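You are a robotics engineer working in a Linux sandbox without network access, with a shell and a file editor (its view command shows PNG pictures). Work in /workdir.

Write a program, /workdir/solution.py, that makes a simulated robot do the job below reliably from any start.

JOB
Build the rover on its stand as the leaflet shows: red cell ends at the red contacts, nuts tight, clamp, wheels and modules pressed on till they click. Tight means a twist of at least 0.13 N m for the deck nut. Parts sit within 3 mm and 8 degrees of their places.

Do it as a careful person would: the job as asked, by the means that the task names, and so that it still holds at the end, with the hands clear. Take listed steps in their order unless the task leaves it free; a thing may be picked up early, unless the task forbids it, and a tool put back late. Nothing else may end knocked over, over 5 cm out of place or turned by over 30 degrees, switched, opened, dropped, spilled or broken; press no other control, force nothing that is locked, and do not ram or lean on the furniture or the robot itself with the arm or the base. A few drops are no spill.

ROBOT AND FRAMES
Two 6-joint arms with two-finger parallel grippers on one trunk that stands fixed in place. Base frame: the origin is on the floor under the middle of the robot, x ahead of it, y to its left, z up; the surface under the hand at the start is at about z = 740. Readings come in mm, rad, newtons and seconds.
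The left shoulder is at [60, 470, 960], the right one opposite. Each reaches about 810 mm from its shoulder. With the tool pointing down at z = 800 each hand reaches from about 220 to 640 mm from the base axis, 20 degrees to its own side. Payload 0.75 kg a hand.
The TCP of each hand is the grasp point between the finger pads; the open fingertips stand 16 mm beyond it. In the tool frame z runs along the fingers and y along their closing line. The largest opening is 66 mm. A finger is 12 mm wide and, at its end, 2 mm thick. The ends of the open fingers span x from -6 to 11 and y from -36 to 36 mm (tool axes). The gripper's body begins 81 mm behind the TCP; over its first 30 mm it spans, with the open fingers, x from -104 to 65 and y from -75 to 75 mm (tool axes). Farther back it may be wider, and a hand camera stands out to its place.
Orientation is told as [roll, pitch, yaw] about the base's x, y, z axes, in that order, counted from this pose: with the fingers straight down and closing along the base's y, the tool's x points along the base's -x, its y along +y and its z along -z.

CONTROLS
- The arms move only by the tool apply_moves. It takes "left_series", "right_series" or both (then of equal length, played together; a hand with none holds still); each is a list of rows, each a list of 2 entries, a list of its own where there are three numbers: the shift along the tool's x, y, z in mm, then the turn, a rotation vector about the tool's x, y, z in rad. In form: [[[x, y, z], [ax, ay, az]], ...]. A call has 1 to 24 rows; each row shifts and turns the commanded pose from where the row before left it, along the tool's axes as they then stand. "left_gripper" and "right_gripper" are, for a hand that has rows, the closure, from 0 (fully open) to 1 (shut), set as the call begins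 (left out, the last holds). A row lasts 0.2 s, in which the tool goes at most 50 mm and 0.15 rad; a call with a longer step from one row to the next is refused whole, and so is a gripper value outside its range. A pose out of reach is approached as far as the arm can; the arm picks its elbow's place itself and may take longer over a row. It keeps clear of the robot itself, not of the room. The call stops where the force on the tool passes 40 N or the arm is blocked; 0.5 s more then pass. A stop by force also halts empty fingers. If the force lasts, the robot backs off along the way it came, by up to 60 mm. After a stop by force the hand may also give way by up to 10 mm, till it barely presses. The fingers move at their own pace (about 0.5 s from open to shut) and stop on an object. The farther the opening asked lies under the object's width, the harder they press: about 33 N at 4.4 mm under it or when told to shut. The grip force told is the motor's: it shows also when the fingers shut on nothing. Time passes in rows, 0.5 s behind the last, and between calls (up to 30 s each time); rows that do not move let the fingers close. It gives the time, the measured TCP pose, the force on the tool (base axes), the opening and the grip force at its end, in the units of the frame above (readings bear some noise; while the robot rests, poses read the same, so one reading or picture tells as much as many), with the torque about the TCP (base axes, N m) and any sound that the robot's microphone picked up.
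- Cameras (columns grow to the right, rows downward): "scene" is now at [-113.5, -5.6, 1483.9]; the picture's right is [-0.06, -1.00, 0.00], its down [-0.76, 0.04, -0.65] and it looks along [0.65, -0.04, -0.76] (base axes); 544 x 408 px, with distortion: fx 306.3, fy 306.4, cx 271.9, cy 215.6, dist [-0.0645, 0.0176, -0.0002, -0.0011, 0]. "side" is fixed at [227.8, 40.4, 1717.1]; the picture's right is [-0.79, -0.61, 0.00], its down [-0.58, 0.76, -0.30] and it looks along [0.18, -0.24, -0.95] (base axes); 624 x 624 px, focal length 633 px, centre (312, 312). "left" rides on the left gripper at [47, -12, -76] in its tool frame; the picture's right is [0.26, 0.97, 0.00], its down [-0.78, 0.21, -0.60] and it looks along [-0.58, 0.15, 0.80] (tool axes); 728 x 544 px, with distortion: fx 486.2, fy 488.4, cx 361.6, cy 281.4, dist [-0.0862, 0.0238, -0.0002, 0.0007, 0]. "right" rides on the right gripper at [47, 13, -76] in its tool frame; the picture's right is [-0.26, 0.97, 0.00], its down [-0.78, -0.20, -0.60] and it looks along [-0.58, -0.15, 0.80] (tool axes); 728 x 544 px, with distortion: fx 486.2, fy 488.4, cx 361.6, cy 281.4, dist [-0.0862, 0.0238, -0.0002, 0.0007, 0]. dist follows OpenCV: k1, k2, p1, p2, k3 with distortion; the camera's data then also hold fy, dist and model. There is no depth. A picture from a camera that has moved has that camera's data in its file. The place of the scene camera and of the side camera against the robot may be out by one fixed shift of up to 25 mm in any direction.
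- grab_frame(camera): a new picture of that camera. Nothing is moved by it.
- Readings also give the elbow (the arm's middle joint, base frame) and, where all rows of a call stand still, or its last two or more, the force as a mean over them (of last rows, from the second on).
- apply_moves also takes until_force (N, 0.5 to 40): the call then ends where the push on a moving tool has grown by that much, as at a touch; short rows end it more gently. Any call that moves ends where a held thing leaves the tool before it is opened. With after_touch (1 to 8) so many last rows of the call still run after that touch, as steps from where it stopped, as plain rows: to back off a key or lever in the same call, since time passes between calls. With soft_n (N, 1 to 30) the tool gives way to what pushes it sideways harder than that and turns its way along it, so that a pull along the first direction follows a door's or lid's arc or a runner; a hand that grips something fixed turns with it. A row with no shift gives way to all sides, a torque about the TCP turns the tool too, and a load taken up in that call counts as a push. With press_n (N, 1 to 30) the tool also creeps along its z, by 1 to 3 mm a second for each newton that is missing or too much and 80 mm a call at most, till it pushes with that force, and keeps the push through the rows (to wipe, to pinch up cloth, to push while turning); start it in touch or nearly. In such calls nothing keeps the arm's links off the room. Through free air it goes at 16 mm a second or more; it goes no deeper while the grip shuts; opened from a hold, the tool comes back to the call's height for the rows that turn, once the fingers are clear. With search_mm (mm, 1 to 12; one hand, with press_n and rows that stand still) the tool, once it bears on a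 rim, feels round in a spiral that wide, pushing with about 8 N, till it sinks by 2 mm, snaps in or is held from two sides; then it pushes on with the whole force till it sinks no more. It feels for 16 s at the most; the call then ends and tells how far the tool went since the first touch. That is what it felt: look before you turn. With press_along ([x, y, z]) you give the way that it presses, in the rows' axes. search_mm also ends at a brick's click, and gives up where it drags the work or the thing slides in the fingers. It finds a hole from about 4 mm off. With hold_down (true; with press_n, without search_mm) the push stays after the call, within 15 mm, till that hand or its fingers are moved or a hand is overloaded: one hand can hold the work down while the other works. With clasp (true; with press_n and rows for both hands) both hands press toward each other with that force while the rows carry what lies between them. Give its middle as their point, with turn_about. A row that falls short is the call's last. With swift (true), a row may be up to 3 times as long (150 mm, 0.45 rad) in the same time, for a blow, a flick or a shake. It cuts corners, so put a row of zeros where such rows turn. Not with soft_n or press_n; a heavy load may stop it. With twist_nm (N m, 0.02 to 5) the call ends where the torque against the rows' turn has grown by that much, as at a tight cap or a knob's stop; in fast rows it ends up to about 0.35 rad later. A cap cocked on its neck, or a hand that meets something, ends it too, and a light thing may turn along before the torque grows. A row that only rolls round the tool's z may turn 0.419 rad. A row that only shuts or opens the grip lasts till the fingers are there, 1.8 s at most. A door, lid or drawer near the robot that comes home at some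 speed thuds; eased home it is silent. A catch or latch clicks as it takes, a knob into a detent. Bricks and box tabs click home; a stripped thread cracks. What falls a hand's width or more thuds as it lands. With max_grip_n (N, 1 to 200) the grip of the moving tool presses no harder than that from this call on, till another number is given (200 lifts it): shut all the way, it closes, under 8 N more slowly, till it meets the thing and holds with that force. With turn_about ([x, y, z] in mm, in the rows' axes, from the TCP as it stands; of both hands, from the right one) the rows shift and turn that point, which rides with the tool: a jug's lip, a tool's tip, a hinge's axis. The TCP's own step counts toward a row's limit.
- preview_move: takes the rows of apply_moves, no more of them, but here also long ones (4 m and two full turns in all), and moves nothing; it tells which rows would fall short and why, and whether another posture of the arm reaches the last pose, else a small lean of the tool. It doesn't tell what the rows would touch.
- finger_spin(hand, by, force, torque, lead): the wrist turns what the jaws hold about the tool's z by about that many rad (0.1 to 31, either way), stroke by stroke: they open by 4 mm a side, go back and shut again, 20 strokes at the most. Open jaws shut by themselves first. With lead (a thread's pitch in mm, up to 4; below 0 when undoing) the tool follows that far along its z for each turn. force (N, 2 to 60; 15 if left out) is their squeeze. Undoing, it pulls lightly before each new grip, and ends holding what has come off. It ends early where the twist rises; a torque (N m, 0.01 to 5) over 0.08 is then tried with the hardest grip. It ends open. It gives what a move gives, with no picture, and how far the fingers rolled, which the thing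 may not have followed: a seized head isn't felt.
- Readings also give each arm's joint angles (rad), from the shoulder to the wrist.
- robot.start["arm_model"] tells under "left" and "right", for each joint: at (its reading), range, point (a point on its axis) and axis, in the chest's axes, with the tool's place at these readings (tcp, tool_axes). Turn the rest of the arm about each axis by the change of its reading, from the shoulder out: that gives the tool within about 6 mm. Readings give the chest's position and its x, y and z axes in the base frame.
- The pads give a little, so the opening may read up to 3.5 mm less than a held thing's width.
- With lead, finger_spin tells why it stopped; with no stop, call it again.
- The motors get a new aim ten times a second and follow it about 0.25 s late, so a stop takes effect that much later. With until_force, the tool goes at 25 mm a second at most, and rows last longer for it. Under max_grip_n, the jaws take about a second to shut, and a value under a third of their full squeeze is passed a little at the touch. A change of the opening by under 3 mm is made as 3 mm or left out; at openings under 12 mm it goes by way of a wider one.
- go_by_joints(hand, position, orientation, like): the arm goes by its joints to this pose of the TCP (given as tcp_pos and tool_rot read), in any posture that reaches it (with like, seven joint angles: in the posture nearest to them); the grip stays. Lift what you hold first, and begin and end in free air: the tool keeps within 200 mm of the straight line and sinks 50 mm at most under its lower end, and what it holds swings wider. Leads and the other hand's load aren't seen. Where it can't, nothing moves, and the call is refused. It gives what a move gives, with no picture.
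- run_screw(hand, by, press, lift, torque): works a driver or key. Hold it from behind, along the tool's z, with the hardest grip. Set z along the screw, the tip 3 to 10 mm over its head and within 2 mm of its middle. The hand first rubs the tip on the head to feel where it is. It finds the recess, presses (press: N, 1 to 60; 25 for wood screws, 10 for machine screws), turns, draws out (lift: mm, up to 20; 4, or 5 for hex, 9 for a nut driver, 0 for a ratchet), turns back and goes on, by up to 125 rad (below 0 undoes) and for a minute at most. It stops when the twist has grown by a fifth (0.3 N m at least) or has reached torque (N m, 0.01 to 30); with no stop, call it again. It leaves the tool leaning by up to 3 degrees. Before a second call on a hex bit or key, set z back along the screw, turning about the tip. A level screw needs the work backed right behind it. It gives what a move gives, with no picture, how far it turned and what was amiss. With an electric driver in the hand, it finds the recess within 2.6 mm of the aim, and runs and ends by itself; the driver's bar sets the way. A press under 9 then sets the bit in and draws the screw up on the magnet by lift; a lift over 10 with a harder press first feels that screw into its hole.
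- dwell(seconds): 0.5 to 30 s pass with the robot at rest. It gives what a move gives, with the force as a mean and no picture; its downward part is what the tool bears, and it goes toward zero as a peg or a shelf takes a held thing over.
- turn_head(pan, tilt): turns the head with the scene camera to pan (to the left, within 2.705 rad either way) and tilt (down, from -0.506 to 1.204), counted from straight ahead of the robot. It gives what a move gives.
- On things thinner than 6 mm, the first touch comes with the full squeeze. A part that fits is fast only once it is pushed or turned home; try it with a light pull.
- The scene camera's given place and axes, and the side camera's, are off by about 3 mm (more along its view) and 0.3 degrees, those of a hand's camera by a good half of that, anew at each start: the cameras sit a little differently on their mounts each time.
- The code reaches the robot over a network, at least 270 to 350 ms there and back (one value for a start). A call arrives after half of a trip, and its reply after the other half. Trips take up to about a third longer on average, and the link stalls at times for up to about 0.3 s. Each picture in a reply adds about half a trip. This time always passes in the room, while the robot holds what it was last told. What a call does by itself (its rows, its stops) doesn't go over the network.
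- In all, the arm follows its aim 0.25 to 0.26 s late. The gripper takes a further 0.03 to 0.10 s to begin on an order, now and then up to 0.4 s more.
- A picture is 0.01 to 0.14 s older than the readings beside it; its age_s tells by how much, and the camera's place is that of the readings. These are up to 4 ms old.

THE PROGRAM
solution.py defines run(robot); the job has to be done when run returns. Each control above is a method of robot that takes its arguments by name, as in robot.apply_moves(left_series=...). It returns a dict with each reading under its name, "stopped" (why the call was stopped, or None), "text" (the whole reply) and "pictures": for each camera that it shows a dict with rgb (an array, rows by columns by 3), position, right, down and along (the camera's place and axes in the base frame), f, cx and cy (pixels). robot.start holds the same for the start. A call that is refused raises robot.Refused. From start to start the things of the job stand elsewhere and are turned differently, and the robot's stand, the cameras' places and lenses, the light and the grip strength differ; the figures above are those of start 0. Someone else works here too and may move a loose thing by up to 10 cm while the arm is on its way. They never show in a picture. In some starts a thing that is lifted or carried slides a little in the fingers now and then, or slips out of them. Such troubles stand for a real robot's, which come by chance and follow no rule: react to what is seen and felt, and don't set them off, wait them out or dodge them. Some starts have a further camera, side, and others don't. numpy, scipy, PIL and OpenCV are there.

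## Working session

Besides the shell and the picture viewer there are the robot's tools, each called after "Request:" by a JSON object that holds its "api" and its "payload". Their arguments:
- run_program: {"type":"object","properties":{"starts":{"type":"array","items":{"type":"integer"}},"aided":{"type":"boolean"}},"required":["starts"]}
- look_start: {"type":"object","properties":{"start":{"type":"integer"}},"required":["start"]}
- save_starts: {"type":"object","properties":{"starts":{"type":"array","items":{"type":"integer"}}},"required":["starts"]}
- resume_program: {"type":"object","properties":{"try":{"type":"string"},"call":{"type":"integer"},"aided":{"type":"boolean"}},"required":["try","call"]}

Start 0 reads:
t: 0.0
left_tcp_pos: [284.5, 49.4, 1061.9]
left_tool_rot: [0.017, 0.007, -0.003]
left_force: [-0.5, 0.4, -0.1]
left_moment: [-0.03, -0.01, -0.01]
left_gripper_width: 66.0
left_grasp_force: 0.0
left_joint angles: [1.08, 0.461, 0.0, 0.913, 0.0, 1.789, 1.077]
left_elbow: [147.9, 305.0, 1202.0]
right_tcp_pos: [442.3, -371.9, 1013.5]
right_tool_rot: [-0.005, 0.014, 0.002]
right_force: [0.2, 0.1, -0.8]
right_moment: [-0.01, 0.0, 0.02]
right_gripper_width: 66.0
right_grasp_force: 0.1
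right_joint angles: [0.253, 0.138, 0.0, 1.553, -0.002, 1.468, 0.25]
right_elbow: [157.1, -444.9, 1249.0]
chest position: [0.2, 0.2, 960.0]
chest axes: [[1.0, 0.0, 0.0], [0.0, 1.0, 0.0], [0.0, 0.0, 1.0]]
head pan, tilt: [-0.059, 0.864]
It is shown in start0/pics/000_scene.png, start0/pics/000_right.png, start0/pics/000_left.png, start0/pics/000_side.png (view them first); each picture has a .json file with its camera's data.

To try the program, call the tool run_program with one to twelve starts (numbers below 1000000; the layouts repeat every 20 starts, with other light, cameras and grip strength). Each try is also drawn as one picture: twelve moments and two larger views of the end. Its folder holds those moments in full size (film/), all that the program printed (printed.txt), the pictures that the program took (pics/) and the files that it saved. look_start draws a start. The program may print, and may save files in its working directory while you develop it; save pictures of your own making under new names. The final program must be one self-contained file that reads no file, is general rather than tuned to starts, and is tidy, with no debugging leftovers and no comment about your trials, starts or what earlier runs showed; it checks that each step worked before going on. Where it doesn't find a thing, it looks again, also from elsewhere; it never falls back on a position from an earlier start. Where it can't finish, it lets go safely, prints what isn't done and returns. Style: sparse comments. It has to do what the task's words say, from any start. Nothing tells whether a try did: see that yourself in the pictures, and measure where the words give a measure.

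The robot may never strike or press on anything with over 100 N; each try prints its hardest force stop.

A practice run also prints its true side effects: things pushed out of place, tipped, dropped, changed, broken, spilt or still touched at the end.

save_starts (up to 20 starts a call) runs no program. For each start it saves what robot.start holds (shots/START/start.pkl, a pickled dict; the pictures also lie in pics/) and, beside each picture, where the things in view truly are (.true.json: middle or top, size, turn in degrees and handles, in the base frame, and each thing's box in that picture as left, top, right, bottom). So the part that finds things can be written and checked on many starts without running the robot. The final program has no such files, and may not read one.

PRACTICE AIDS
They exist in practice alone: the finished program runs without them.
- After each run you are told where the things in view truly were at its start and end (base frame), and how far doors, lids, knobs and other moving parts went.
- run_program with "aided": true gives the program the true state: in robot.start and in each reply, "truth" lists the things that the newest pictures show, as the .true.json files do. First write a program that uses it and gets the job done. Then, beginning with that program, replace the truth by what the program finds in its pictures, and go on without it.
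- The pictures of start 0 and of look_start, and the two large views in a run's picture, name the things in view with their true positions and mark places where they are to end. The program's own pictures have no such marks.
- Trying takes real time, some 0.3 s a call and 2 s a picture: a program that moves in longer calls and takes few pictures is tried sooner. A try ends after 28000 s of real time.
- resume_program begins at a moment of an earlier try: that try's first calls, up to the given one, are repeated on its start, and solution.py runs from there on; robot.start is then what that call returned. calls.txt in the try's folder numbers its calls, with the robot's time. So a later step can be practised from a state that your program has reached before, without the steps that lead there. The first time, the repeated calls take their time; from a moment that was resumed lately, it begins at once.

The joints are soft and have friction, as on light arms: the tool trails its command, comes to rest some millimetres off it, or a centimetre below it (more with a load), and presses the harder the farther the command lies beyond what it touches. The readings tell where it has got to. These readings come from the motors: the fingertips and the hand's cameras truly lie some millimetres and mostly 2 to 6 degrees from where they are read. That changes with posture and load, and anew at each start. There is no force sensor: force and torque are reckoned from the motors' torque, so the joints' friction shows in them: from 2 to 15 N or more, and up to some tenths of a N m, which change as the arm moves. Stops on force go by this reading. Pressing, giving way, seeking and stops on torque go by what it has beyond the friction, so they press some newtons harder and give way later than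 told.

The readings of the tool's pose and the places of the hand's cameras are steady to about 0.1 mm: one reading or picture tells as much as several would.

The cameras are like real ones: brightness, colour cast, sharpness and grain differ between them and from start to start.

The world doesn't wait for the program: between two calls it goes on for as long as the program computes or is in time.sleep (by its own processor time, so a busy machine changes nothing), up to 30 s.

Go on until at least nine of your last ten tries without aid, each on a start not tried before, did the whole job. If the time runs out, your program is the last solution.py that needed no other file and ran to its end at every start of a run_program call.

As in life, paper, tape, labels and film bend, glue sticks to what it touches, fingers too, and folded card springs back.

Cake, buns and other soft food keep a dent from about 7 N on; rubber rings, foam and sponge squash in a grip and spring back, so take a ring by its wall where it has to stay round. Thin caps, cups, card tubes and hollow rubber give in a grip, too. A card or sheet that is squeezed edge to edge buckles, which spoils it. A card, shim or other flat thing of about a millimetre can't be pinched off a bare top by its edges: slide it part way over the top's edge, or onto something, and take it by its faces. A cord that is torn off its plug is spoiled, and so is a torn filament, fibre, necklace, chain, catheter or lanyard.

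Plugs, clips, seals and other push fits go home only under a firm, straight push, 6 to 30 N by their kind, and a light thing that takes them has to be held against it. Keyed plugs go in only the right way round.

```bash
cd /workdir; ls -laR . | head -50; nproc; free -g; python3 -c "import numpy, scipy, cv2, PIL; print(numpy.__version__, scipy.__version__, cv2.__version__)"; cat start0/pics/*.json
```

```text
.:
total 16
drwxr-xr-x  4 agent agent 4096 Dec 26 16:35 .
drwxr-xr-x 22 root  root  4096 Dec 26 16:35 ..
drwxr-xr-x  2 agent agent 4096 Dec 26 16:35 pics
drwxr-xr-x  3 agent agent 4096 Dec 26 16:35 start0

./pics:
total 8
drwxr-xr-x 2 agent agent 4096 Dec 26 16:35 .
drwxr-xr-x 4 agent agent 4096 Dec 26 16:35 ..

./start0:
total 12
drwxr-xr-x 3 agent agent 4096 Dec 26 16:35 .
drwxr-xr-x 4 agent agent 4096 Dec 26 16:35 ..
drwxr-xr-x 2 agent agent 4096 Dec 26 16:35 pics

./start0/pics:
total 2024
drwxr-xr-x 2 agent agent   4096 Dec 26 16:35 .
drwxr-xr-x 3 agent agent   4096 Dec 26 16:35 ..
-rw-r--r-- 1 agent agent    273 Jan  1  1970 000_left.json
-rw-r--r-- 1 agent agent 503865 Jan  1  1970 000_left.png
-rw-r--r-- 1 agent agent    278 Jan  1  1970 000_right.json
-rw-r--r-- 1 agent agent 575724 Jan  1  1970 000_right.png
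-rw-r--r-- 1 agent agent    277 Jan  1  1970 000_scene.json
-rw-r--r-- 1 agent agent 287071 Jan  1  1970 000_scene.png
-rw-r--r-- 1 agent agent    195 Jan  1  1970 000_side.json
-rw-r--r-- 1 agent agent 671185 Jan  1  1970 000_side.png
2
               total        used        free      shared  buff/cache   available
Mem:               3           0           3           0           0           3
Swap:              0           0           0
2.3.5 1.16.1 4.12.0
{"position": [237.4, 34.9, 1137.1], "right": [-0.2517, 0.9676, 0.0177], "down": [0.781, 0.1923, 0.5942], "along": [0.5716, 0.1633, -0.8041], "f": 486.2, "cx": 361.6, "cy": 281.4, "fy": 488.4, "dist": [-0.0862, 0.0238, -0.0002, 0.0007, 0], "model": "radial", "age_s": 0.105}{"position": [396.8, -358.5, 1089.4], "right": [0.2541, 0.9672, -0.0096], "down": [0.7845, -0.2003, 0.5869], "along": [0.5657, -0.1567, -0.8096], "f": 486.2, "cx": 361.6, "cy": 281.4, "fy": 488.4, "dist": [-0.0862, 0.0238, -0.0002, 0.0007, 0], "model": "radial", "age_s": 0.112}{"position": [-113.5, -5.6, 1483.9], "right": [-0.0592, -0.9982, 0.0], "down": [-0.7585, 0.0449, -0.6501], "along": [0.6489, -0.0385, -0.7599], "f": 306.3, "cx": 271.9, "cy": 215.6, "fy": 306.4, "dist": [-0.0645, 0.0176, -0.0002, -0.0011, 0], "model": "radial", "age_s": 0.102}{"position": [227.8, 40.4, 1717.1], "right": [-0.7923, -0.6102, 0.0], "down": [-0.5827, 0.7565, -0.297], "along": [0.1812, -0.2353, -0.9549], "f": 633.3, "cx": 312.0, "cy": 312.0, "age_s": 0.094}
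```

View /workdir/start0/pics/000_scene.png

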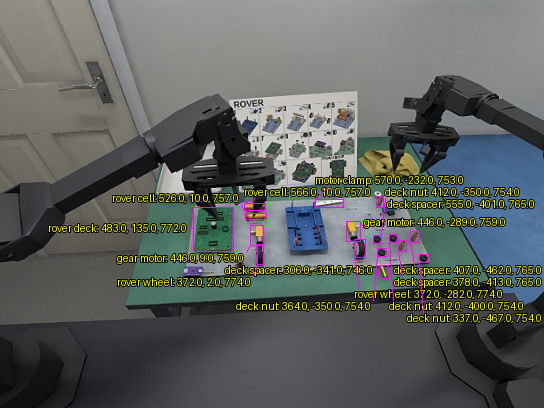

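View /workdir/start0/pics/000_right.png

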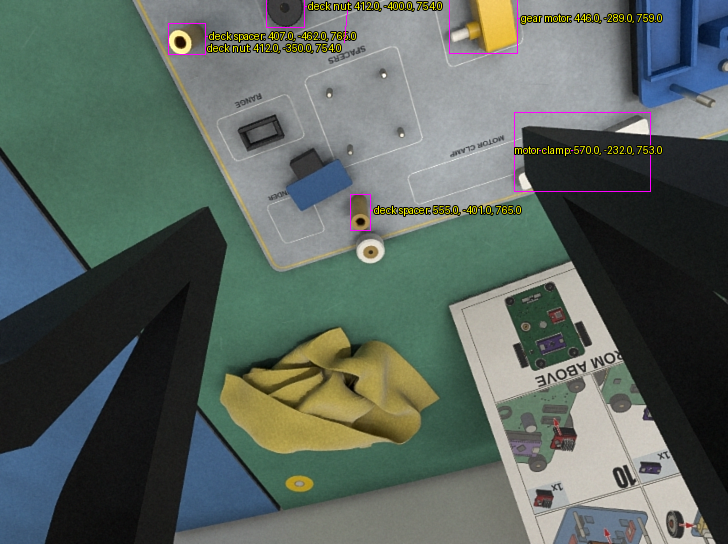

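View /workdir/start0/pics/000_left.png

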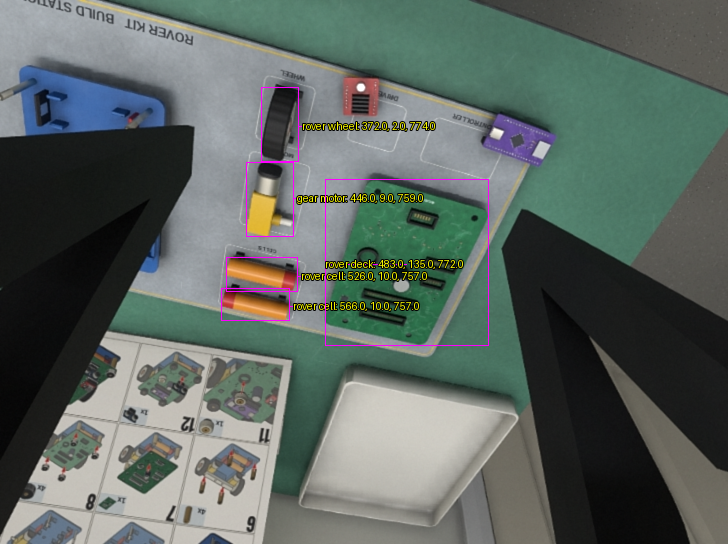

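View /workdir/start0/pics/000_side.png

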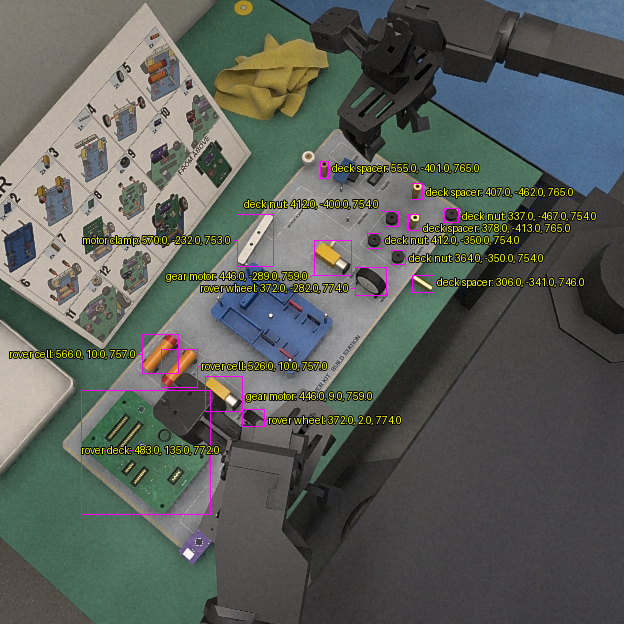

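Request:
{"api": "save_starts", "payload": {"starts": [0,1,2,3,4,5,6,7,8,9,10,11,12,13,14,15,16,17,18,19]}}

```text
shots/0: start.pkl, pics/000_scene.true.json, pics/000_right.true.json, pics/000_left.true.json, pics/000_side.true.json
shots/1: start.pkl, pics/000_scene.true.json, pics/000_right.true.json, pics/000_left.true.json, pics/000_side.true.json
shots/2: start.pkl, pics/000_scene.true.json, pics/000_right.true.json, pics/000_left.true.json, pics/000_side.true.json
shots/3: start.pkl, pics/000_scene.true.json, pics/000_right.true.json, pics/000_left.true.json, pics/000_side.true.json
shots/4: start.pkl, pics/000_scene.true.json, pics/000_right.true.json, pics/000_left.true.json, pics/000_side.true.json
shots/5: start.pkl, pics/000_scene.true.json, pics/000_right.true.json, pics/000_left.true.json, pics/000_side.true.json
shots/6: start.pkl, pics/000_scene.true.json, pics/000_right.true.json, pics/000_left.true.json, pics/000_side.true.json
shots/7: start.pkl, pics/000_scene.true.json, pics/000_right.true.json, pics/000_left.true.json, pics/000_side.true.json
shots/8: start.pkl, pics/000_scene.true.json, pics/000_right.true.json, pics/000_left.true.json, pics/000_side.true.json
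shots/9: start.pkl, pics/000_scene.true.json, pics/000_right.true.json, pics/000_left.true.json, pics/000_side.true.json
shots/10: start.pkl, pics/000_scene.true.json, pics/000_right.true.json, pics/000_left.true.json, pics/000_side.true.json
shots/11: start.pkl, pics/000_scene.true.json, pics/000_right.true.json, pics/000_left.true.json, pics/000_side.true.json
shots/12: start.pkl, pics/000_scene.true.json, pics/000_right.true.json, pics/000_left.true.json, pics/000_side.true.json
shots/13: start.pkl, pics/000_scene.true.json, pics/000_right.true.json, pics/000_left.true.json, pics/000_side.true.json
shots/14: start.pkl, pics/000_scene.true.json, pics/000_right.true.json, pics/000_left.true.json, pics/000_side.true.json
shots/15: start.pkl, pics/000_scene.true.json, pics/000_right.true.json, pics/000_left.true.json, pics/000_side.true.json
shots/16: start.pkl, pics/000_scene.true.json, pics/000_right.true.json, pics/000_left.true.json, pics/000_side.true.json
shots/17: start.pkl, pics/000_scene.true.json, pics/000_right.true.json, pics/000_left.true.json, pics/000_side.true.json
shots/18: start.pkl, pics/000_scene.true.json, pics/000_right.true.json, pics/000_left.true.json, pics/000_side.true.json
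shots/19: start.pkl, pics/000_scene.true.json, pics/000_right.true.json, pics/000_left.true.json, pics/000_side.true.json
```

```bash
cd /workdir; ls shots/0 shots/0/pics; cat shots/0/pics/000_scene.true.json; echo; python3 -c "
import pickle
s=pickle.load(open('shots/0/start.pkl','rb'))
for k,v in s.items():
    if k=='pictures':
        for c,p in v.items(): print(c,{a:(b.shape if hasattr(b,'shape') else b) for a,b in p.items()})
    else: print(k,':',v)
"
```

```text
shots/0:
pics
start.pkl

shots/0/pics:
000_left.json
000_left.png
000_left.true.json
000_right.json
000_right.png
000_right.true.json
000_scene.json
000_scene.png
000_scene.true.json
000_side.json
000_side.png
000_side.true.json
{"time_s": 0.0, "things": [{"name": "gear motor", "centre": [446.0, 9.0, 759.0], "size": [22.0, 60.0, 38.0], "yaw": 167.0, "tilt": 90, "foot_top_z": [748.0, 770.0], "box": [250, 225, 263, 245]}, {"name": "rover cell", "centre": [526.0, 10.0, 757.0], "size": [18.0, 18.0, 65.0], "yaw": 9.0, "tilt": 90, "foot_top_z": [748.0, 766.0], "box": [245, 213, 266, 219]}, {"name": "gear motor", "centre": [446.0, -289.0, 759.0], "size": [22.0, 60.0, 38.0], "yaw": 13.0, "tilt": 90, "foot_top_z": [748.0, 770.0], "box": [346, 221, 360, 241]}, {"name": "rover cell", "centre": [566.0, 10.0, 757.0], "size": [18.0, 18.0, 65.0], "yaw": -171.0, "tilt": 90, "foot_top_z": [748.0, 766.0], "box": [244, 203, 265, 210]}, {"name": "deck spacer", "centre": [555.0, -401.0, 765.0], "size": [13.0, 13.0, 34.0], "yaw": 28.0, "tilt": 0, "foot_top_z": [748.0, 782.0], "box": [376, 196, 383, 207]}, {"name": "deck spacer", "centre": [407.0, -462.0, 765.0], "size": [13.0, 13.0, 34.0], "yaw": -79.0, "tilt": 0, "foot_top_z": [748.0, 782.0], "box": [410, 231, 419, 242]}, {"name": "deck spacer", "centre": [306.0, -341.0, 746.0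], "size": [13.0, 13.0, 34.0], "yaw": -88.0, "tilt": 90, "foot_top_z": [738.0, 754.0], "box": [379, 265, 388, 278]}, {"name": "deck spacer", "centre": [378.0, -413.0, 765.0], "size": [13.0, 13.0, 34.0], "yaw": 166.0, "tilt": 0, "foot_top_z": [748.0, 782.0], "box": [398, 240, 406, 251]}, {"name": "rover deck", "centre": [483.0, 135.0, 772.0], "size": [110.0, 166.0, 24.0], "yaw": -90.0, "tilt": 0, "foot_top_z": [760.0, 784.0], "box": [193, 207, 233, 251]}, {"name": "rover wheel", "centre": [372.0, 2.0, 774.0], "size": [51.0, 51.0, 16.0], "yaw": 77.0, "tilt": 90, "foot_top_z": [748.0, 799.0], "box": [257, 244, 263, 264]}, {"name": "rover wheel", "centre": [372.0, -282.0, 774.0], "size": [51.0, 51.0, 16.0], "yaw": 104.0, "tilt": 90, "foot_top_z": [748.0, 799.0], "box": [354, 239, 365, 257]}, {"name": "motor clamp", "centre": [570.0, -232.0, 753.0], "size": [98.0, 14.0, 10.0], "yaw": 98.0, "tilt": 0, "foot_top_z": [748.0, 758.0], "box": [315, 199, 343, 207]}, {"name": "deck nut", "centre": [412.0, -350.0, 754.0], "size": [22.0, 22.0, 13.0], "yaw": -90.0, "tilt": 0, "foot_top_z": [748.0, 761.0], "box": [373, 235, 381, 243]}, {"name": "deck nut", "centre": [412.0, -400.0, 754.0], "size": [22.0, 22.0, 13.0], "yaw": -90.0, "tilt": 0, "foot_top_z": [748.0, 761.0], "box": [389, 234, 397, 242]}, {"name": "deck nut", "centre": [364.0, -350.0, 754.0], "size": [22.0, 22.0, 13.0], "yaw": -90.0, "tilt": 0, "foot_top_z": [748.0, 761.0], "box": [377, 248, 386, 256]}, {"name": "deck nut", "centre": [337.0, -467.0, 754.0], "size": [22.0, 22.0, 13.0], "yaw": -151.0, "tilt": 0, "foot_top_z": [748.0, 761.0], "box": [419, 254, 428, 262]}]}
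stopped : None
text : t: 0.0
left_tcp_pos: [284.5, 49.4, 1061.9]
left_tool_rot: [0.017, 0.007, -0.003]
left_force: [-0.5, 0.4, -0.1]
left_moment: [-0.03, -0.01, -0.01]
left_gripper_width: 66.0
left_grasp_force: 0.0
left_joint angles: [1.08, 0.461, 0.0, 0.913, 0.0, 1.789, 1.077]
left_elbow: [147.9, 305.0, 1202.0]
right_tcp_pos: [442.3, -371.9, 1013.5]
right_tool_rot: [-0.005, 0.014, 0.002]
right_force: [0.2, 0.1, -0.8]
right_moment: [-0.01, 0.0, 0.02]
right_gripper_width: 66.0
right_grasp_force: 0.1
right_joint angles: [0.253, 0.138, 0.0, 1.553, -0.002, 1.468, 0.25]
right_elbow: [157.1, -444.9, 1249.0]
chest position: [0.2, 0.2, 960.0]
chest axes: [[1.0, 0.0, 0.0], [0.0, 1.0, 0.0], [0.0, 0.0, 1.0]]
head pan, tilt: [-0.059, 0.864]
t : 0.0
left_tcp_pos : [284.5, 49.4, 1061.9]
left_tool_rot : [0.017, 0.007, -0.003]
left_force : [-0.5, 0.4, -0.1]
left_moment : [-0.03, -0.01, -0.01]
left_gripper_width : 66.0
left_grasp_force : 0.0
left_joint angles : [1.08, 0.461, 0.0, 0.913, 0.0, 1.789, 1.077]
left_elbow : [147.9, 305.0, 1202.0]
right_tcp_pos : [442.3, -371.9, 1013.5]
right_tool_rot : [-0.005, 0.014, 0.002]
right_force : [0.2, 0.1, -0.8]
right_moment : [-0.01, 0.0, 0.02]
right_gripper_width : 66.0
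right_grasp_force : 0.1
right_joint angles : [0.253, 0.138, 0.0, 1.553, -0.002, 1.468, 0.25]
right_elbow : [157.1, -444.9, 1249.0]
chest position : [0.2, 0.2, 960.0]
chest axes : [[1.0, 0.0, 0.0], [0.0, 1.0, 0.0], [0.0, 0.0, 1.0]]
head pan, tilt : [-0.059, 0.864]
scene {'position': (3,), 'right': (3,), 'down': (3,), 'along': (3,), 'f': 306.3, 'cx': 271.9, 'cy': 215.6, 'fy': 306.4, 'dist': (5,), 'model': 'radial', 'age_s': 0.102, 'rgb': (408, 544, 3)}
right {'position': (3,), 'right': (3,), 'down': (3,), 'along': (3,), 'f': 486.2, 'cx': 361.6, 'cy': 281.4, 'fy': 488.4, 'dist': (5,), 'model': 'radial', 'age_s': 0.112, 'rgb': (544, 728, 3)}
left {'position': (3,), 'right': (3,), 'down': (3,), 'along': (3,), 'f': 486.2, 'cx': 361.6, 'cy': 281.4, 'fy': 488.4, 'dist': (5,), 'model': 'radial', 'age_s': 0.105, 'rgb': (544, 728, 3)}
side {'position': (3,), 'right': (3,), 'down': (3,), 'along': (3,), 'f': 633.3, 'cx': 312.0, 'cy': 312.0, 'age_s': 0.094, 'rgb': (624, 624, 3)}
arm_model : {'left': {'at': [1.08088, 0.46007, 0.0, 0.91228, -0.0007, 1.78826, 1.076], 'range': [[-3.05433, 3.05433], [-1.81514, 1.22173], [0.0, 0.0], [0.03491, 3.10669], [-3.05433, 3.05433], [-1.8326, 2.19911], [-3.05433, 3.05433]], 'point': [[60.0, 470.0, -48.0], [60.0, 470.0, 0.0], [60.0, 470.0, 0.0], [147.8, 305.4, 242.4], [240.0, 132.4, 281.8], [286.1, 45.9, 301.5], [285.3, 47.6, 196.8]], 'axis': [[0.0, 0.0, -1.0], [0.8824, 0.4705, 0.0], [0.0, 0.0, 0.0], [0.8824, 0.4705, 0.0], [-0.4613, 0.8651, -0.1972], [0.8823, 0.4706, 0.0006], [0.0084, -0.017, 0.9998]], 'slides': [False, False, False, False, False, False, False], 'tcp': [284.5, 49.3, 101.8], 'tool_axes': [[-1.0, 0.0039, 0.0077], [0.004, 0.9998, 0.017], [-0.0076, 0.017, -0.9998]]}, 'right': {'at': [0.25255, 0.13736, 0.0, 1.55317, -0.00192, 1.46712, 0.24958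], 'range': [[-3.05433, 3.05433], [-1.81514, 1.22173], [0.0, 0.0], [0.03491, 3.10669], [-3.05433, 3.05433], [-1.8326, 2.19911], [-3.05433, 3.05433]], 'point': [[60.0, -470.0, -48.1], [60.0, -470.0, 0.0], [60.0, -470.0, 0.0], [156.9, -445.0, 289.0], [349.2, -395.4, 265.1], [445.3, -370.6, 253.1], [443.7, -371.2, 148.4]], 'axis': [[0.0, 0.0, 1.0], [-0.2498, 0.9683, 0.0], [0.0, 0.0, 0.0], [-0.2498, 0.9683, 0.0], [0.9613, 0.248, -0.1196], [-0.25, 0.9682, -0.0018], [-0.0152, -0.0058, -0.9999]], 'slides': [False, False, False, False, False, False, False], 'tcp': [442.3, -371.8, 53.4], 'tool_axes': [[-0.9999, -0.0024, 0.0145], [-0.0024, 1.0, -0.0058], [-0.0145, -0.0058, -0.9999]]}}
```

```bash
cd /workdir; python3 -c "
import pickle,json,glob
for s in range(20):
    st=pickle.load(open(f'shots/{s}/start.pkl','rb'))
    print('==',s,list(st['pictures']),st['left_tcp_pos'],st['right_tcp_pos'],st['head pan, tilt'],st['chest position'], st['left_tool_rot'], st['right_tool_rot'])
    d={}
    for f in glob.glob(f'shots/{s}/pics/*.true.json'):
        for t in json.load(open(f))['things']:
            d[(t['name'],tuple(t['centre']))]=t
    for k in sorted(d):
        t=d[k]
        if s<4: print('  ',t['name'],t['centre'],t['size'],t['yaw'],t['tilt'],t['foot_top_z'],{a:b for a,b in t.items() if a not in ('name','centre','size','yaw','tilt','foot_top_z','box')})
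    if s>=4: print(sorted(set(k[0] for k in d)), len(d))
"
python3 -c "
from PIL import Image
for cam,n in (('scene',4),):
    ims=[Image.open(f'shots/{s}/pics/000_{cam}.png') for s in range(20)]
    print([i.size for i in ims])
"
```

```text
== 0 ['scene', 'right', 'left', 'side'] [284.5, 49.4, 1061.9] [442.3, -371.9, 1013.5] [-0.059, 0.864] [0.2, 0.2, 960.0] [0.017, 0.007, -0.003] [-0.005, 0.014, 0.002]
   deck nut [337.0, -467.0, 754.0] [22.0, 22.0, 13.0] -151.0 0 [748.0, 761.0] {}
   deck nut [364.0, -350.0, 754.0] [22.0, 22.0, 13.0] -90.0 0 [748.0, 761.0] {}
   deck nut [412.0, -400.0, 754.0] [22.0, 22.0, 13.0] -90.0 0 [748.0, 761.0] {}
   deck nut [412.0, -350.0, 754.0] [22.0, 22.0, 13.0] -90.0 0 [748.0, 761.0] {}
   deck spacer [306.0, -341.0, 746.0] [13.0, 13.0, 34.0] -88.0 90 [738.0, 754.0] {}
   deck spacer [378.0, -413.0, 765.0] [13.0, 13.0, 34.0] 166.0 0 [748.0, 782.0] {}
   deck spacer [407.0, -462.0, 765.0] [13.0, 13.0, 34.0] -79.0 0 [748.0, 782.0] {}
   deck spacer [555.0, -401.0, 765.0] [13.0, 13.0, 34.0] 28.0 0 [748.0, 782.0] {}
   gear motor [446.0, -289.0, 759.0] [22.0, 60.0, 38.0] 13.0 90 [748.0, 770.0] {}
   gear motor [446.0, 9.0, 759.0] [22.0, 60.0, 38.0] 167.0 90 [748.0, 770.0] {}
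   motor clamp [570.0, -232.0, 753.0] [98.0, 14.0, 10.0] 98.0 0 [748.0, 758.0] {}
   rover cell [526.0, 10.0, 757.0] [18.0, 18.0, 65.0] 9.0 90 [748.0, 766.0] {}
   rover cell [566.0, 10.0, 757.0] [18.0, 18.0, 65.0] -171.0 90 [748.0, 766.0] {}
   rover deck [483.0, 135.0, 772.0] [110.0, 166.0, 24.0] -90.0 0 [760.0, 784.0] {}
   rover wheel [372.0, -282.0, 774.0] [51.0, 51.0, 16.0] 104.0 90 [748.0, 799.0] {}
   rover wheel [372.0, 2.0, 774.0] [51.0, 51.0, 16.0] 77.0 90 [748.0, 799.0] {}
== 1 ['scene', 'right', 'left', 'side'] [325.5, 138.1, 1043.0] [316.4, -155.6, 1044.3] [0.094, 1.147] [0.0, -0.0, 960.1] [0.014, 0.009, -0.002] [-0.01, 0.011, 0.004]
   deck nut [314.0, -300.0, 754.0] [22.0, 22.0, 13.0] -90.0 0 [748.0, 761.0] {}
   deck nut [314.0, -250.0, 754.0] [22.0, 22.0, 13.0] -90.0 0 [748.0, 761.0] {}
   deck nut [350.0, -398.0, 750.0] [22.0, 22.0, 13.0] -33.0 41 [735.0, 765.0] {}
   deck nut [362.0, -250.0, 754.0] [22.0, 22.0, 13.0] -90.0 0 [748.0, 761.0] {}
   deck spacer [313.0, -373.0, 765.0] [13.0, 13.0, 34.0] -1.0 0 [748.0, 782.0] {}
   deck spacer [406.0, -442.0, 757.0] [13.0, 13.0, 34.0] -56.0 0 [740.0, 774.0] {}
   deck spacer [452.0, -282.0, 765.0] [13.0, 13.0, 34.0] 70.0 0 [748.0, 782.0] {}
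   deck spacer [502.0, -296.0, 765.0] [13.0, 13.0, 34.0] -16.0 0 [748.0, 782.0] {}
   gear motor [396.0, -189.0, 759.0] [22.0, 60.0, 38.0] 13.0 90 [748.0, 770.0] {}
   gear motor [396.0, 109.0, 759.0] [22.0, 60.0, 38.0] 167.0 90 [748.0, 770.0] {}
   motor clamp [493.0, -167.0, 753.0] [98.0, 14.0, 10.0] 75.0 0 [748.0, 758.0] {}
   rover cell [476.0, 110.0, 757.0] [18.0, 18.0, 65.0] 10.0 90 [748.0, 766.0] {}
   rover cell [516.0, 110.0, 757.0] [18.0, 18.0, 65.0] -170.0 90 [748.0, 766.0] {}
   rover deck [433.0, 235.0, 772.0] [110.0, 166.0, 24.0] -90.0 0 [760.0, 784.0] {}
   rover wheel [322.0, -182.0, 774.0] [51.0, 51.0, 16.0] 106.0 90 [748.0, 799.0] {}
   rover wheel [322.0, 102.0, 774.0] [51.0, 51.0, 16.0] 75.0 90 [748.0, 799.0] {}
== 2 ['scene', 'right', 'left', 'side'] [264.9, 115.9, 1087.3] [265.2, -113.6, 1064.3] [-0.278, 0.707] [0.0, 0.1, 960.1] [0.012, 0.007, -0.004] [-0.013, 0.007, 0.005]
   deck nut [414.0, -350.0, 754.0] [22.0, 22.0, 13.0] -90.0 0 [748.0, 761.0] {}
   deck nut [414.0, -300.0, 754.0] [22.0, 22.0, 13.0] -90.0 0 [748.0, 761.0] {}
   deck nut [467.0, -374.0, 754.0] [22.0, 22.0, 13.0] 101.0 0 [748.0, 761.0] {}
   deck nut [548.0, -308.0, 754.0] [22.0, 22.0, 13.0] 12.0 0 [748.0, 761.0] {}
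   deck spacer [378.0, -354.0, 765.0] [13.0, 13.0, 34.0] -105.0 0 [748.0, 782.0] {}
   deck spacer [380.0, -396.0, 765.0] [13.0, 13.0, 34.0] 78.0 0 [748.0, 782.0] {}
   deck spacer [428.0, -395.0, 765.0] [13.0, 13.0, 34.0] 165.0 0 [748.0, 782.0] {}
   deck spacer [628.0, -350.0, 765.0] [13.0, 13.0, 34.0] -63.0 0 [748.0, 782.0] {}
   gear motor [496.0, -239.0, 759.0] [22.0, 60.0, 38.0] 13.0 90 [748.0, 770.0] {}
   gear motor [496.0, 59.0, 759.0] [22.0, 60.0, 38.0] 167.0 90 [748.0, 770.0] {}
   motor clamp [597.0, -195.0, 753.0] [98.0, 14.0, 10.0] 178.0 0 [748.0, 758.0] {}
   rover cell [576.0, 60.0, 757.0] [18.0, 18.0, 65.0] 3.0 90 [748.0, 766.0] {}
   rover cell [616.0, 60.0, 757.0] [18.0, 18.0, 65.0] -177.0 90 [748.0, 766.0] {}
   rover deck [533.0, 185.0, 772.0] [110.0, 166.0, 24.0] -90.0 0 [760.0, 784.0] {}
   rover wheel [422.0, -232.0, 774.0] [51.0, 51.0, 16.0] 96.0 90 [748.0, 799.0] {}
   rover wheel [422.0, 52.0, 774.0] [51.0, 51.0, 16.0] 84.0 90 [748.0, 799.0] {}
== 3 ['scene', 'right', 'left', 'side'] [345.9, 235.0, 1069.9] [287.3, -22.2, 1008.4] [0.141, 1.096] [-0.1, 0.2, 960.0] [0.009, 0.009, -0.002] [-0.014, 0.007, 0.005]
   deck nut [314.0, -200.0, 754.0] [22.0, 22.0, 13.0] -90.0 0 [748.0, 761.0] {}
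   deck nut [314.0, -150.0, 754.0] [22.0, 22.0, 13.0] -90.0 0 [748.0, 761.0] {}
   deck nut [362.0, -150.0, 754.0] [22.0, 22.0, 13.0] -90.0 0 [748.0, 761.0] {}
   deck nut [392.0, -221.0, 754.0] [22.0, 22.0, 13.0] -97.0 0 [748.0, 761.0] {}
   deck spacer [374.0, -288.0, 765.0] [13.0, 13.0, 34.0] -16.0 0 [748.0, 782.0] {}
   deck spacer [398.0, -322.0, 757.0] [13.0, 13.0, 34.0] -61.0 0 [740.0, 774.0] {}
   deck spacer [420.0, -155.0, 765.0] [13.0, 13.0, 34.0] -90.0 0 [748.0, 782.0] {}
   deck spacer [523.0, -176.0, 765.0] [13.0, 13.0, 34.0] -88.0 0 [748.0, 782.0] {}
   gear motor [396.0, -89.0, 759.0] [22.0, 60.0, 38.0] 13.0 90 [748.0, 770.0] {}
   gear motor [396.0, 209.0, 759.0] [22.0, 60.0, 38.0] 167.0 90 [748.0, 770.0] {}
   motor clamp [541.0, 17.0, 753.0] [98.0, 14.0, 10.0] 85.0 0 [748.0, 758.0] {}
   rover cell [476.0, 210.0, 757.0] [18.0, 18.0, 65.0] 9.0 90 [748.0, 766.0] {}
   rover cell [516.0, 210.0, 757.0] [18.0, 18.0, 65.0] -171.0 90 [748.0, 766.0] {}
   rover deck [433.0, 335.0, 772.0] [110.0, 166.0, 24.0] -90.0 0 [760.0, 784.0] {}
   rover wheel [322.0, -82.0, 774.0] [51.0, 51.0, 16.0] 109.0 90 [748.0, 799.0] {}
   rover wheel [322.0, 202.0, 774.0] [51.0, 51.0, 16.0] 73.0 90 [748.0, 799.0] {}
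== 4 ['scene', 'right', 'left', 'side'] [350.4, 36.6, 1000.8] [415.4, -349.7, 1064.0] [-0.199, 1.005] [-0.1, 0.1, 960.0] [0.014, 0.009, -0.005] [-0.004, 0.012, 0.002]
['deck nut', 'deck spacer', 'gear motor', 'motor clamp', 'rover cell', 'rover deck', 'rover wheel'] 16
== 5 ['scene', 'right', 'left', 'side'] [326.3, 135.1, 1042.7] [327.6, -129.9, 1000.4] [-0.305, 0.815] [0.0, -0.1, 959.9] [0.014, 0.009, -0.002] [-0.01, 0.01, 0.003]
['deck nut', 'deck spacer', 'gear motor', 'motor clamp', 'rover cell', 'rover deck', 'rover wheel'] 16
== 6 ['scene', 'right', 'left', 'side'] [337.2, 100.1, 977.1] [355.9, -218.4, 1035.7] [-0.073, 0.866] [0.0, 0.1, 960.0] [0.012, 0.011, -0.004] [-0.009, 0.011, 0.005]
['deck nut', 'deck spacer', 'gear motor', 'motor clamp', 'rover cell', 'rover deck', 'rover wheel'] 16
== 7 ['scene', 'right', 'left', 'side'] [367.1, 197.9, 1030.3] [330.6, -122.7, 1003.4] [-0.115, 0.822] [-0.0, 0.1, 960.0] [0.01, 0.012, -0.003] [-0.012, 0.009, 0.004]
['deck nut', 'deck spacer', 'gear motor', 'motor clamp', 'rover cell', 'rover deck', 'rover wheel'] 16
== 8 ['scene', 'right', 'left', 'side'] [346.2, 63.6, 976.5] [361.1, -209.9, 1054.7] [-0.298, 0.738] [0.1, 0.1, 960.0] [0.014, 0.01, -0.005] [-0.012, 0.01, 0.003]
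['deck nut', 'deck spacer', 'gear motor', 'motor clamp', 'rover cell', 'rover deck', 'rover wheel'] 16
== 9 ['scene', 'right', 'left', 'side'] [285.4, 41.5, 1044.6] [381.2, -248.5, 1052.8] [-0.239, 0.817] [0.0, -0.1, 959.7] [0.016, 0.009, -0.003] [-0.005, 0.012, 0.004]
['deck nut', 'deck spacer', 'gear motor', 'motor clamp', 'rover cell', 'rover deck', 'rover wheel'] 16
== 10 ['scene', 'right', 'left', 'side'] [314.9, 159.8, 1059.8] [337.2, -101.6, 977.6] [0.12, 1.025] [0.1, 0.2, 960.0] [0.012, 0.012, -0.003] [-0.012, 0.009, 0.005]
['deck nut', 'deck spacer', 'gear motor', 'motor clamp', 'rover cell', 'rover deck', 'rover wheel'] 16
== 11 ['scene', 'right', 'left', 'side'] [306.4, 176.9, 1065.1] [339.9, -93.2, 1023.5] [-0.11, 1.018] [-0.2, -0.1, 960.0] [0.01, 0.005, -0.003] [-0.014, 0.007, 0.004]
['deck nut', 'deck spacer', 'gear motor', 'motor clamp', 'rover cell', 'rover deck', 'rover wheel'] 16
== 12 ['scene', 'right', 'left', 'side'] [324.1, 141.7, 1014.2] [299.8, -187.0, 1081.7] [-0.005, 1.038] [-0.1, -0.0, 959.9] [0.012, 0.009, -0.004] [-0.01, 0.011, 0.004]
['deck nut', 'deck spacer', 'gear motor', 'motor clamp', 'rover cell', 'rover deck', 'rover wheel'] 16
== 13 ['scene', 'right', 'left', 'side'] [323.6, 140.6, 1003.5] [316.2, -156.9, 1048.6] [-0.04, 0.906] [0.1, 0.0, 960.1] [0.01, 0.01, -0.005] [-0.011, 0.009, 0.006]
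['deck nut', 'deck spacer', 'gear motor', 'motor clamp', 'rover cell', 'rover deck', 'rover wheel'] 16
== 14 ['scene', 'right', 'left', 'side'] [418.4, 390.4, 1040.5] [350.3, -35.8, 1000.1] [0.209, 1.021] [-0.0, -0.0, 960.0] [0.002, 0.015, -0.002] [-0.014, 0.01, 0.004]
['deck nut', 'deck spacer', 'gear motor', 'motor clamp', 'rover cell', 'rover deck', 'rover wheel'] 16
== 15 ['scene', 'right', 'left', 'side'] [382.9, 164.0, 977.4] [333.7, -113.2, 1029.0] [-0.169, 0.782] [0.1, 0.1, 959.9] [0.012, 0.012, -0.002] [-0.01, 0.009, 0.007]
['deck nut', 'deck spacer', 'gear motor', 'motor clamp', 'rover cell', 'rover deck', 'rover wheel'] 16
== 16 ['scene', 'right', 'left', 'side'] [352.7, 224.0, 1028.1] [340.8, -89.0, 999.1] [0.098, 0.953] [-0.0, -0.1, 959.8] [0.009, 0.012, -0.002] [-0.012, 0.01, 0.005]
['deck nut', 'deck spacer', 'gear motor', 'motor clamp', 'rover cell', 'rover deck', 'rover wheel'] 16
== 17 ['scene', 'right', 'left', 'side'] [349.5, 39.6, 975.9] [443.7, -363.9, 1032.6] [-0.387, 1.103] [0.0, -0.2, 960.2] [0.015, 0.012, -0.005] [-0.004, 0.014, 0.002]
['deck nut', 'deck spacer', 'gear motor', 'motor clamp', 'rover cell', 'rover deck', 'rover wheel'] 16
== 18 ['scene', 'right', 'left', 'side'] [304.5, 179.8, 1089.9] [281.0, -65.4, 1069.3] [-0.12, 0.682] [0.1, 0.0, 960.1] [0.012, 0.008, -0.002] [-0.012, 0.005, 0.004]
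['deck nut', 'deck spacer', 'gear motor', 'motor clamp', 'rover cell', 'rover deck', 'rover wheel'] 16
== 19 ['scene', 'right', 'left', 'side'] [338.1, 99.5, 977.2] [271.4, -98.1, 1068.7] [-0.265, 1.082] [0.1, 0.1, 960.1] [0.014, 0.009, -0.004] [-0.012, 0.009, 0.005]
['deck nut', 'deck spacer', 'gear motor', 'motor clamp', 'rover cell', 'rover deck', 'rover wheel'] 16
[(544, 408), (544, 408), (544, 408), (544, 408), (544, 408), (544, 408), (544, 408), (544, 408), (544, 408), (544, 408), (544, 408), (544, 408), (544, 408), (544, 408), (544, 408), (544, 408), (544, 408), (544, 408), (544, 408), (544, 408)]
```

```bash
cd /workdir; mkdir -p tmp; python3 -c "
from PIL import Image
for k in range(2):
    M=Image.new('RGB',(624*3,624*3))
    for i in range(9):
        M.paste(Image.open(f'shots/{k*9+i+1}/pics/000_side.png'),(624*(i%3),624*(i//3)))
    M.save(f'tmp/side{k}.png')
"
```

```text
(no output)
```

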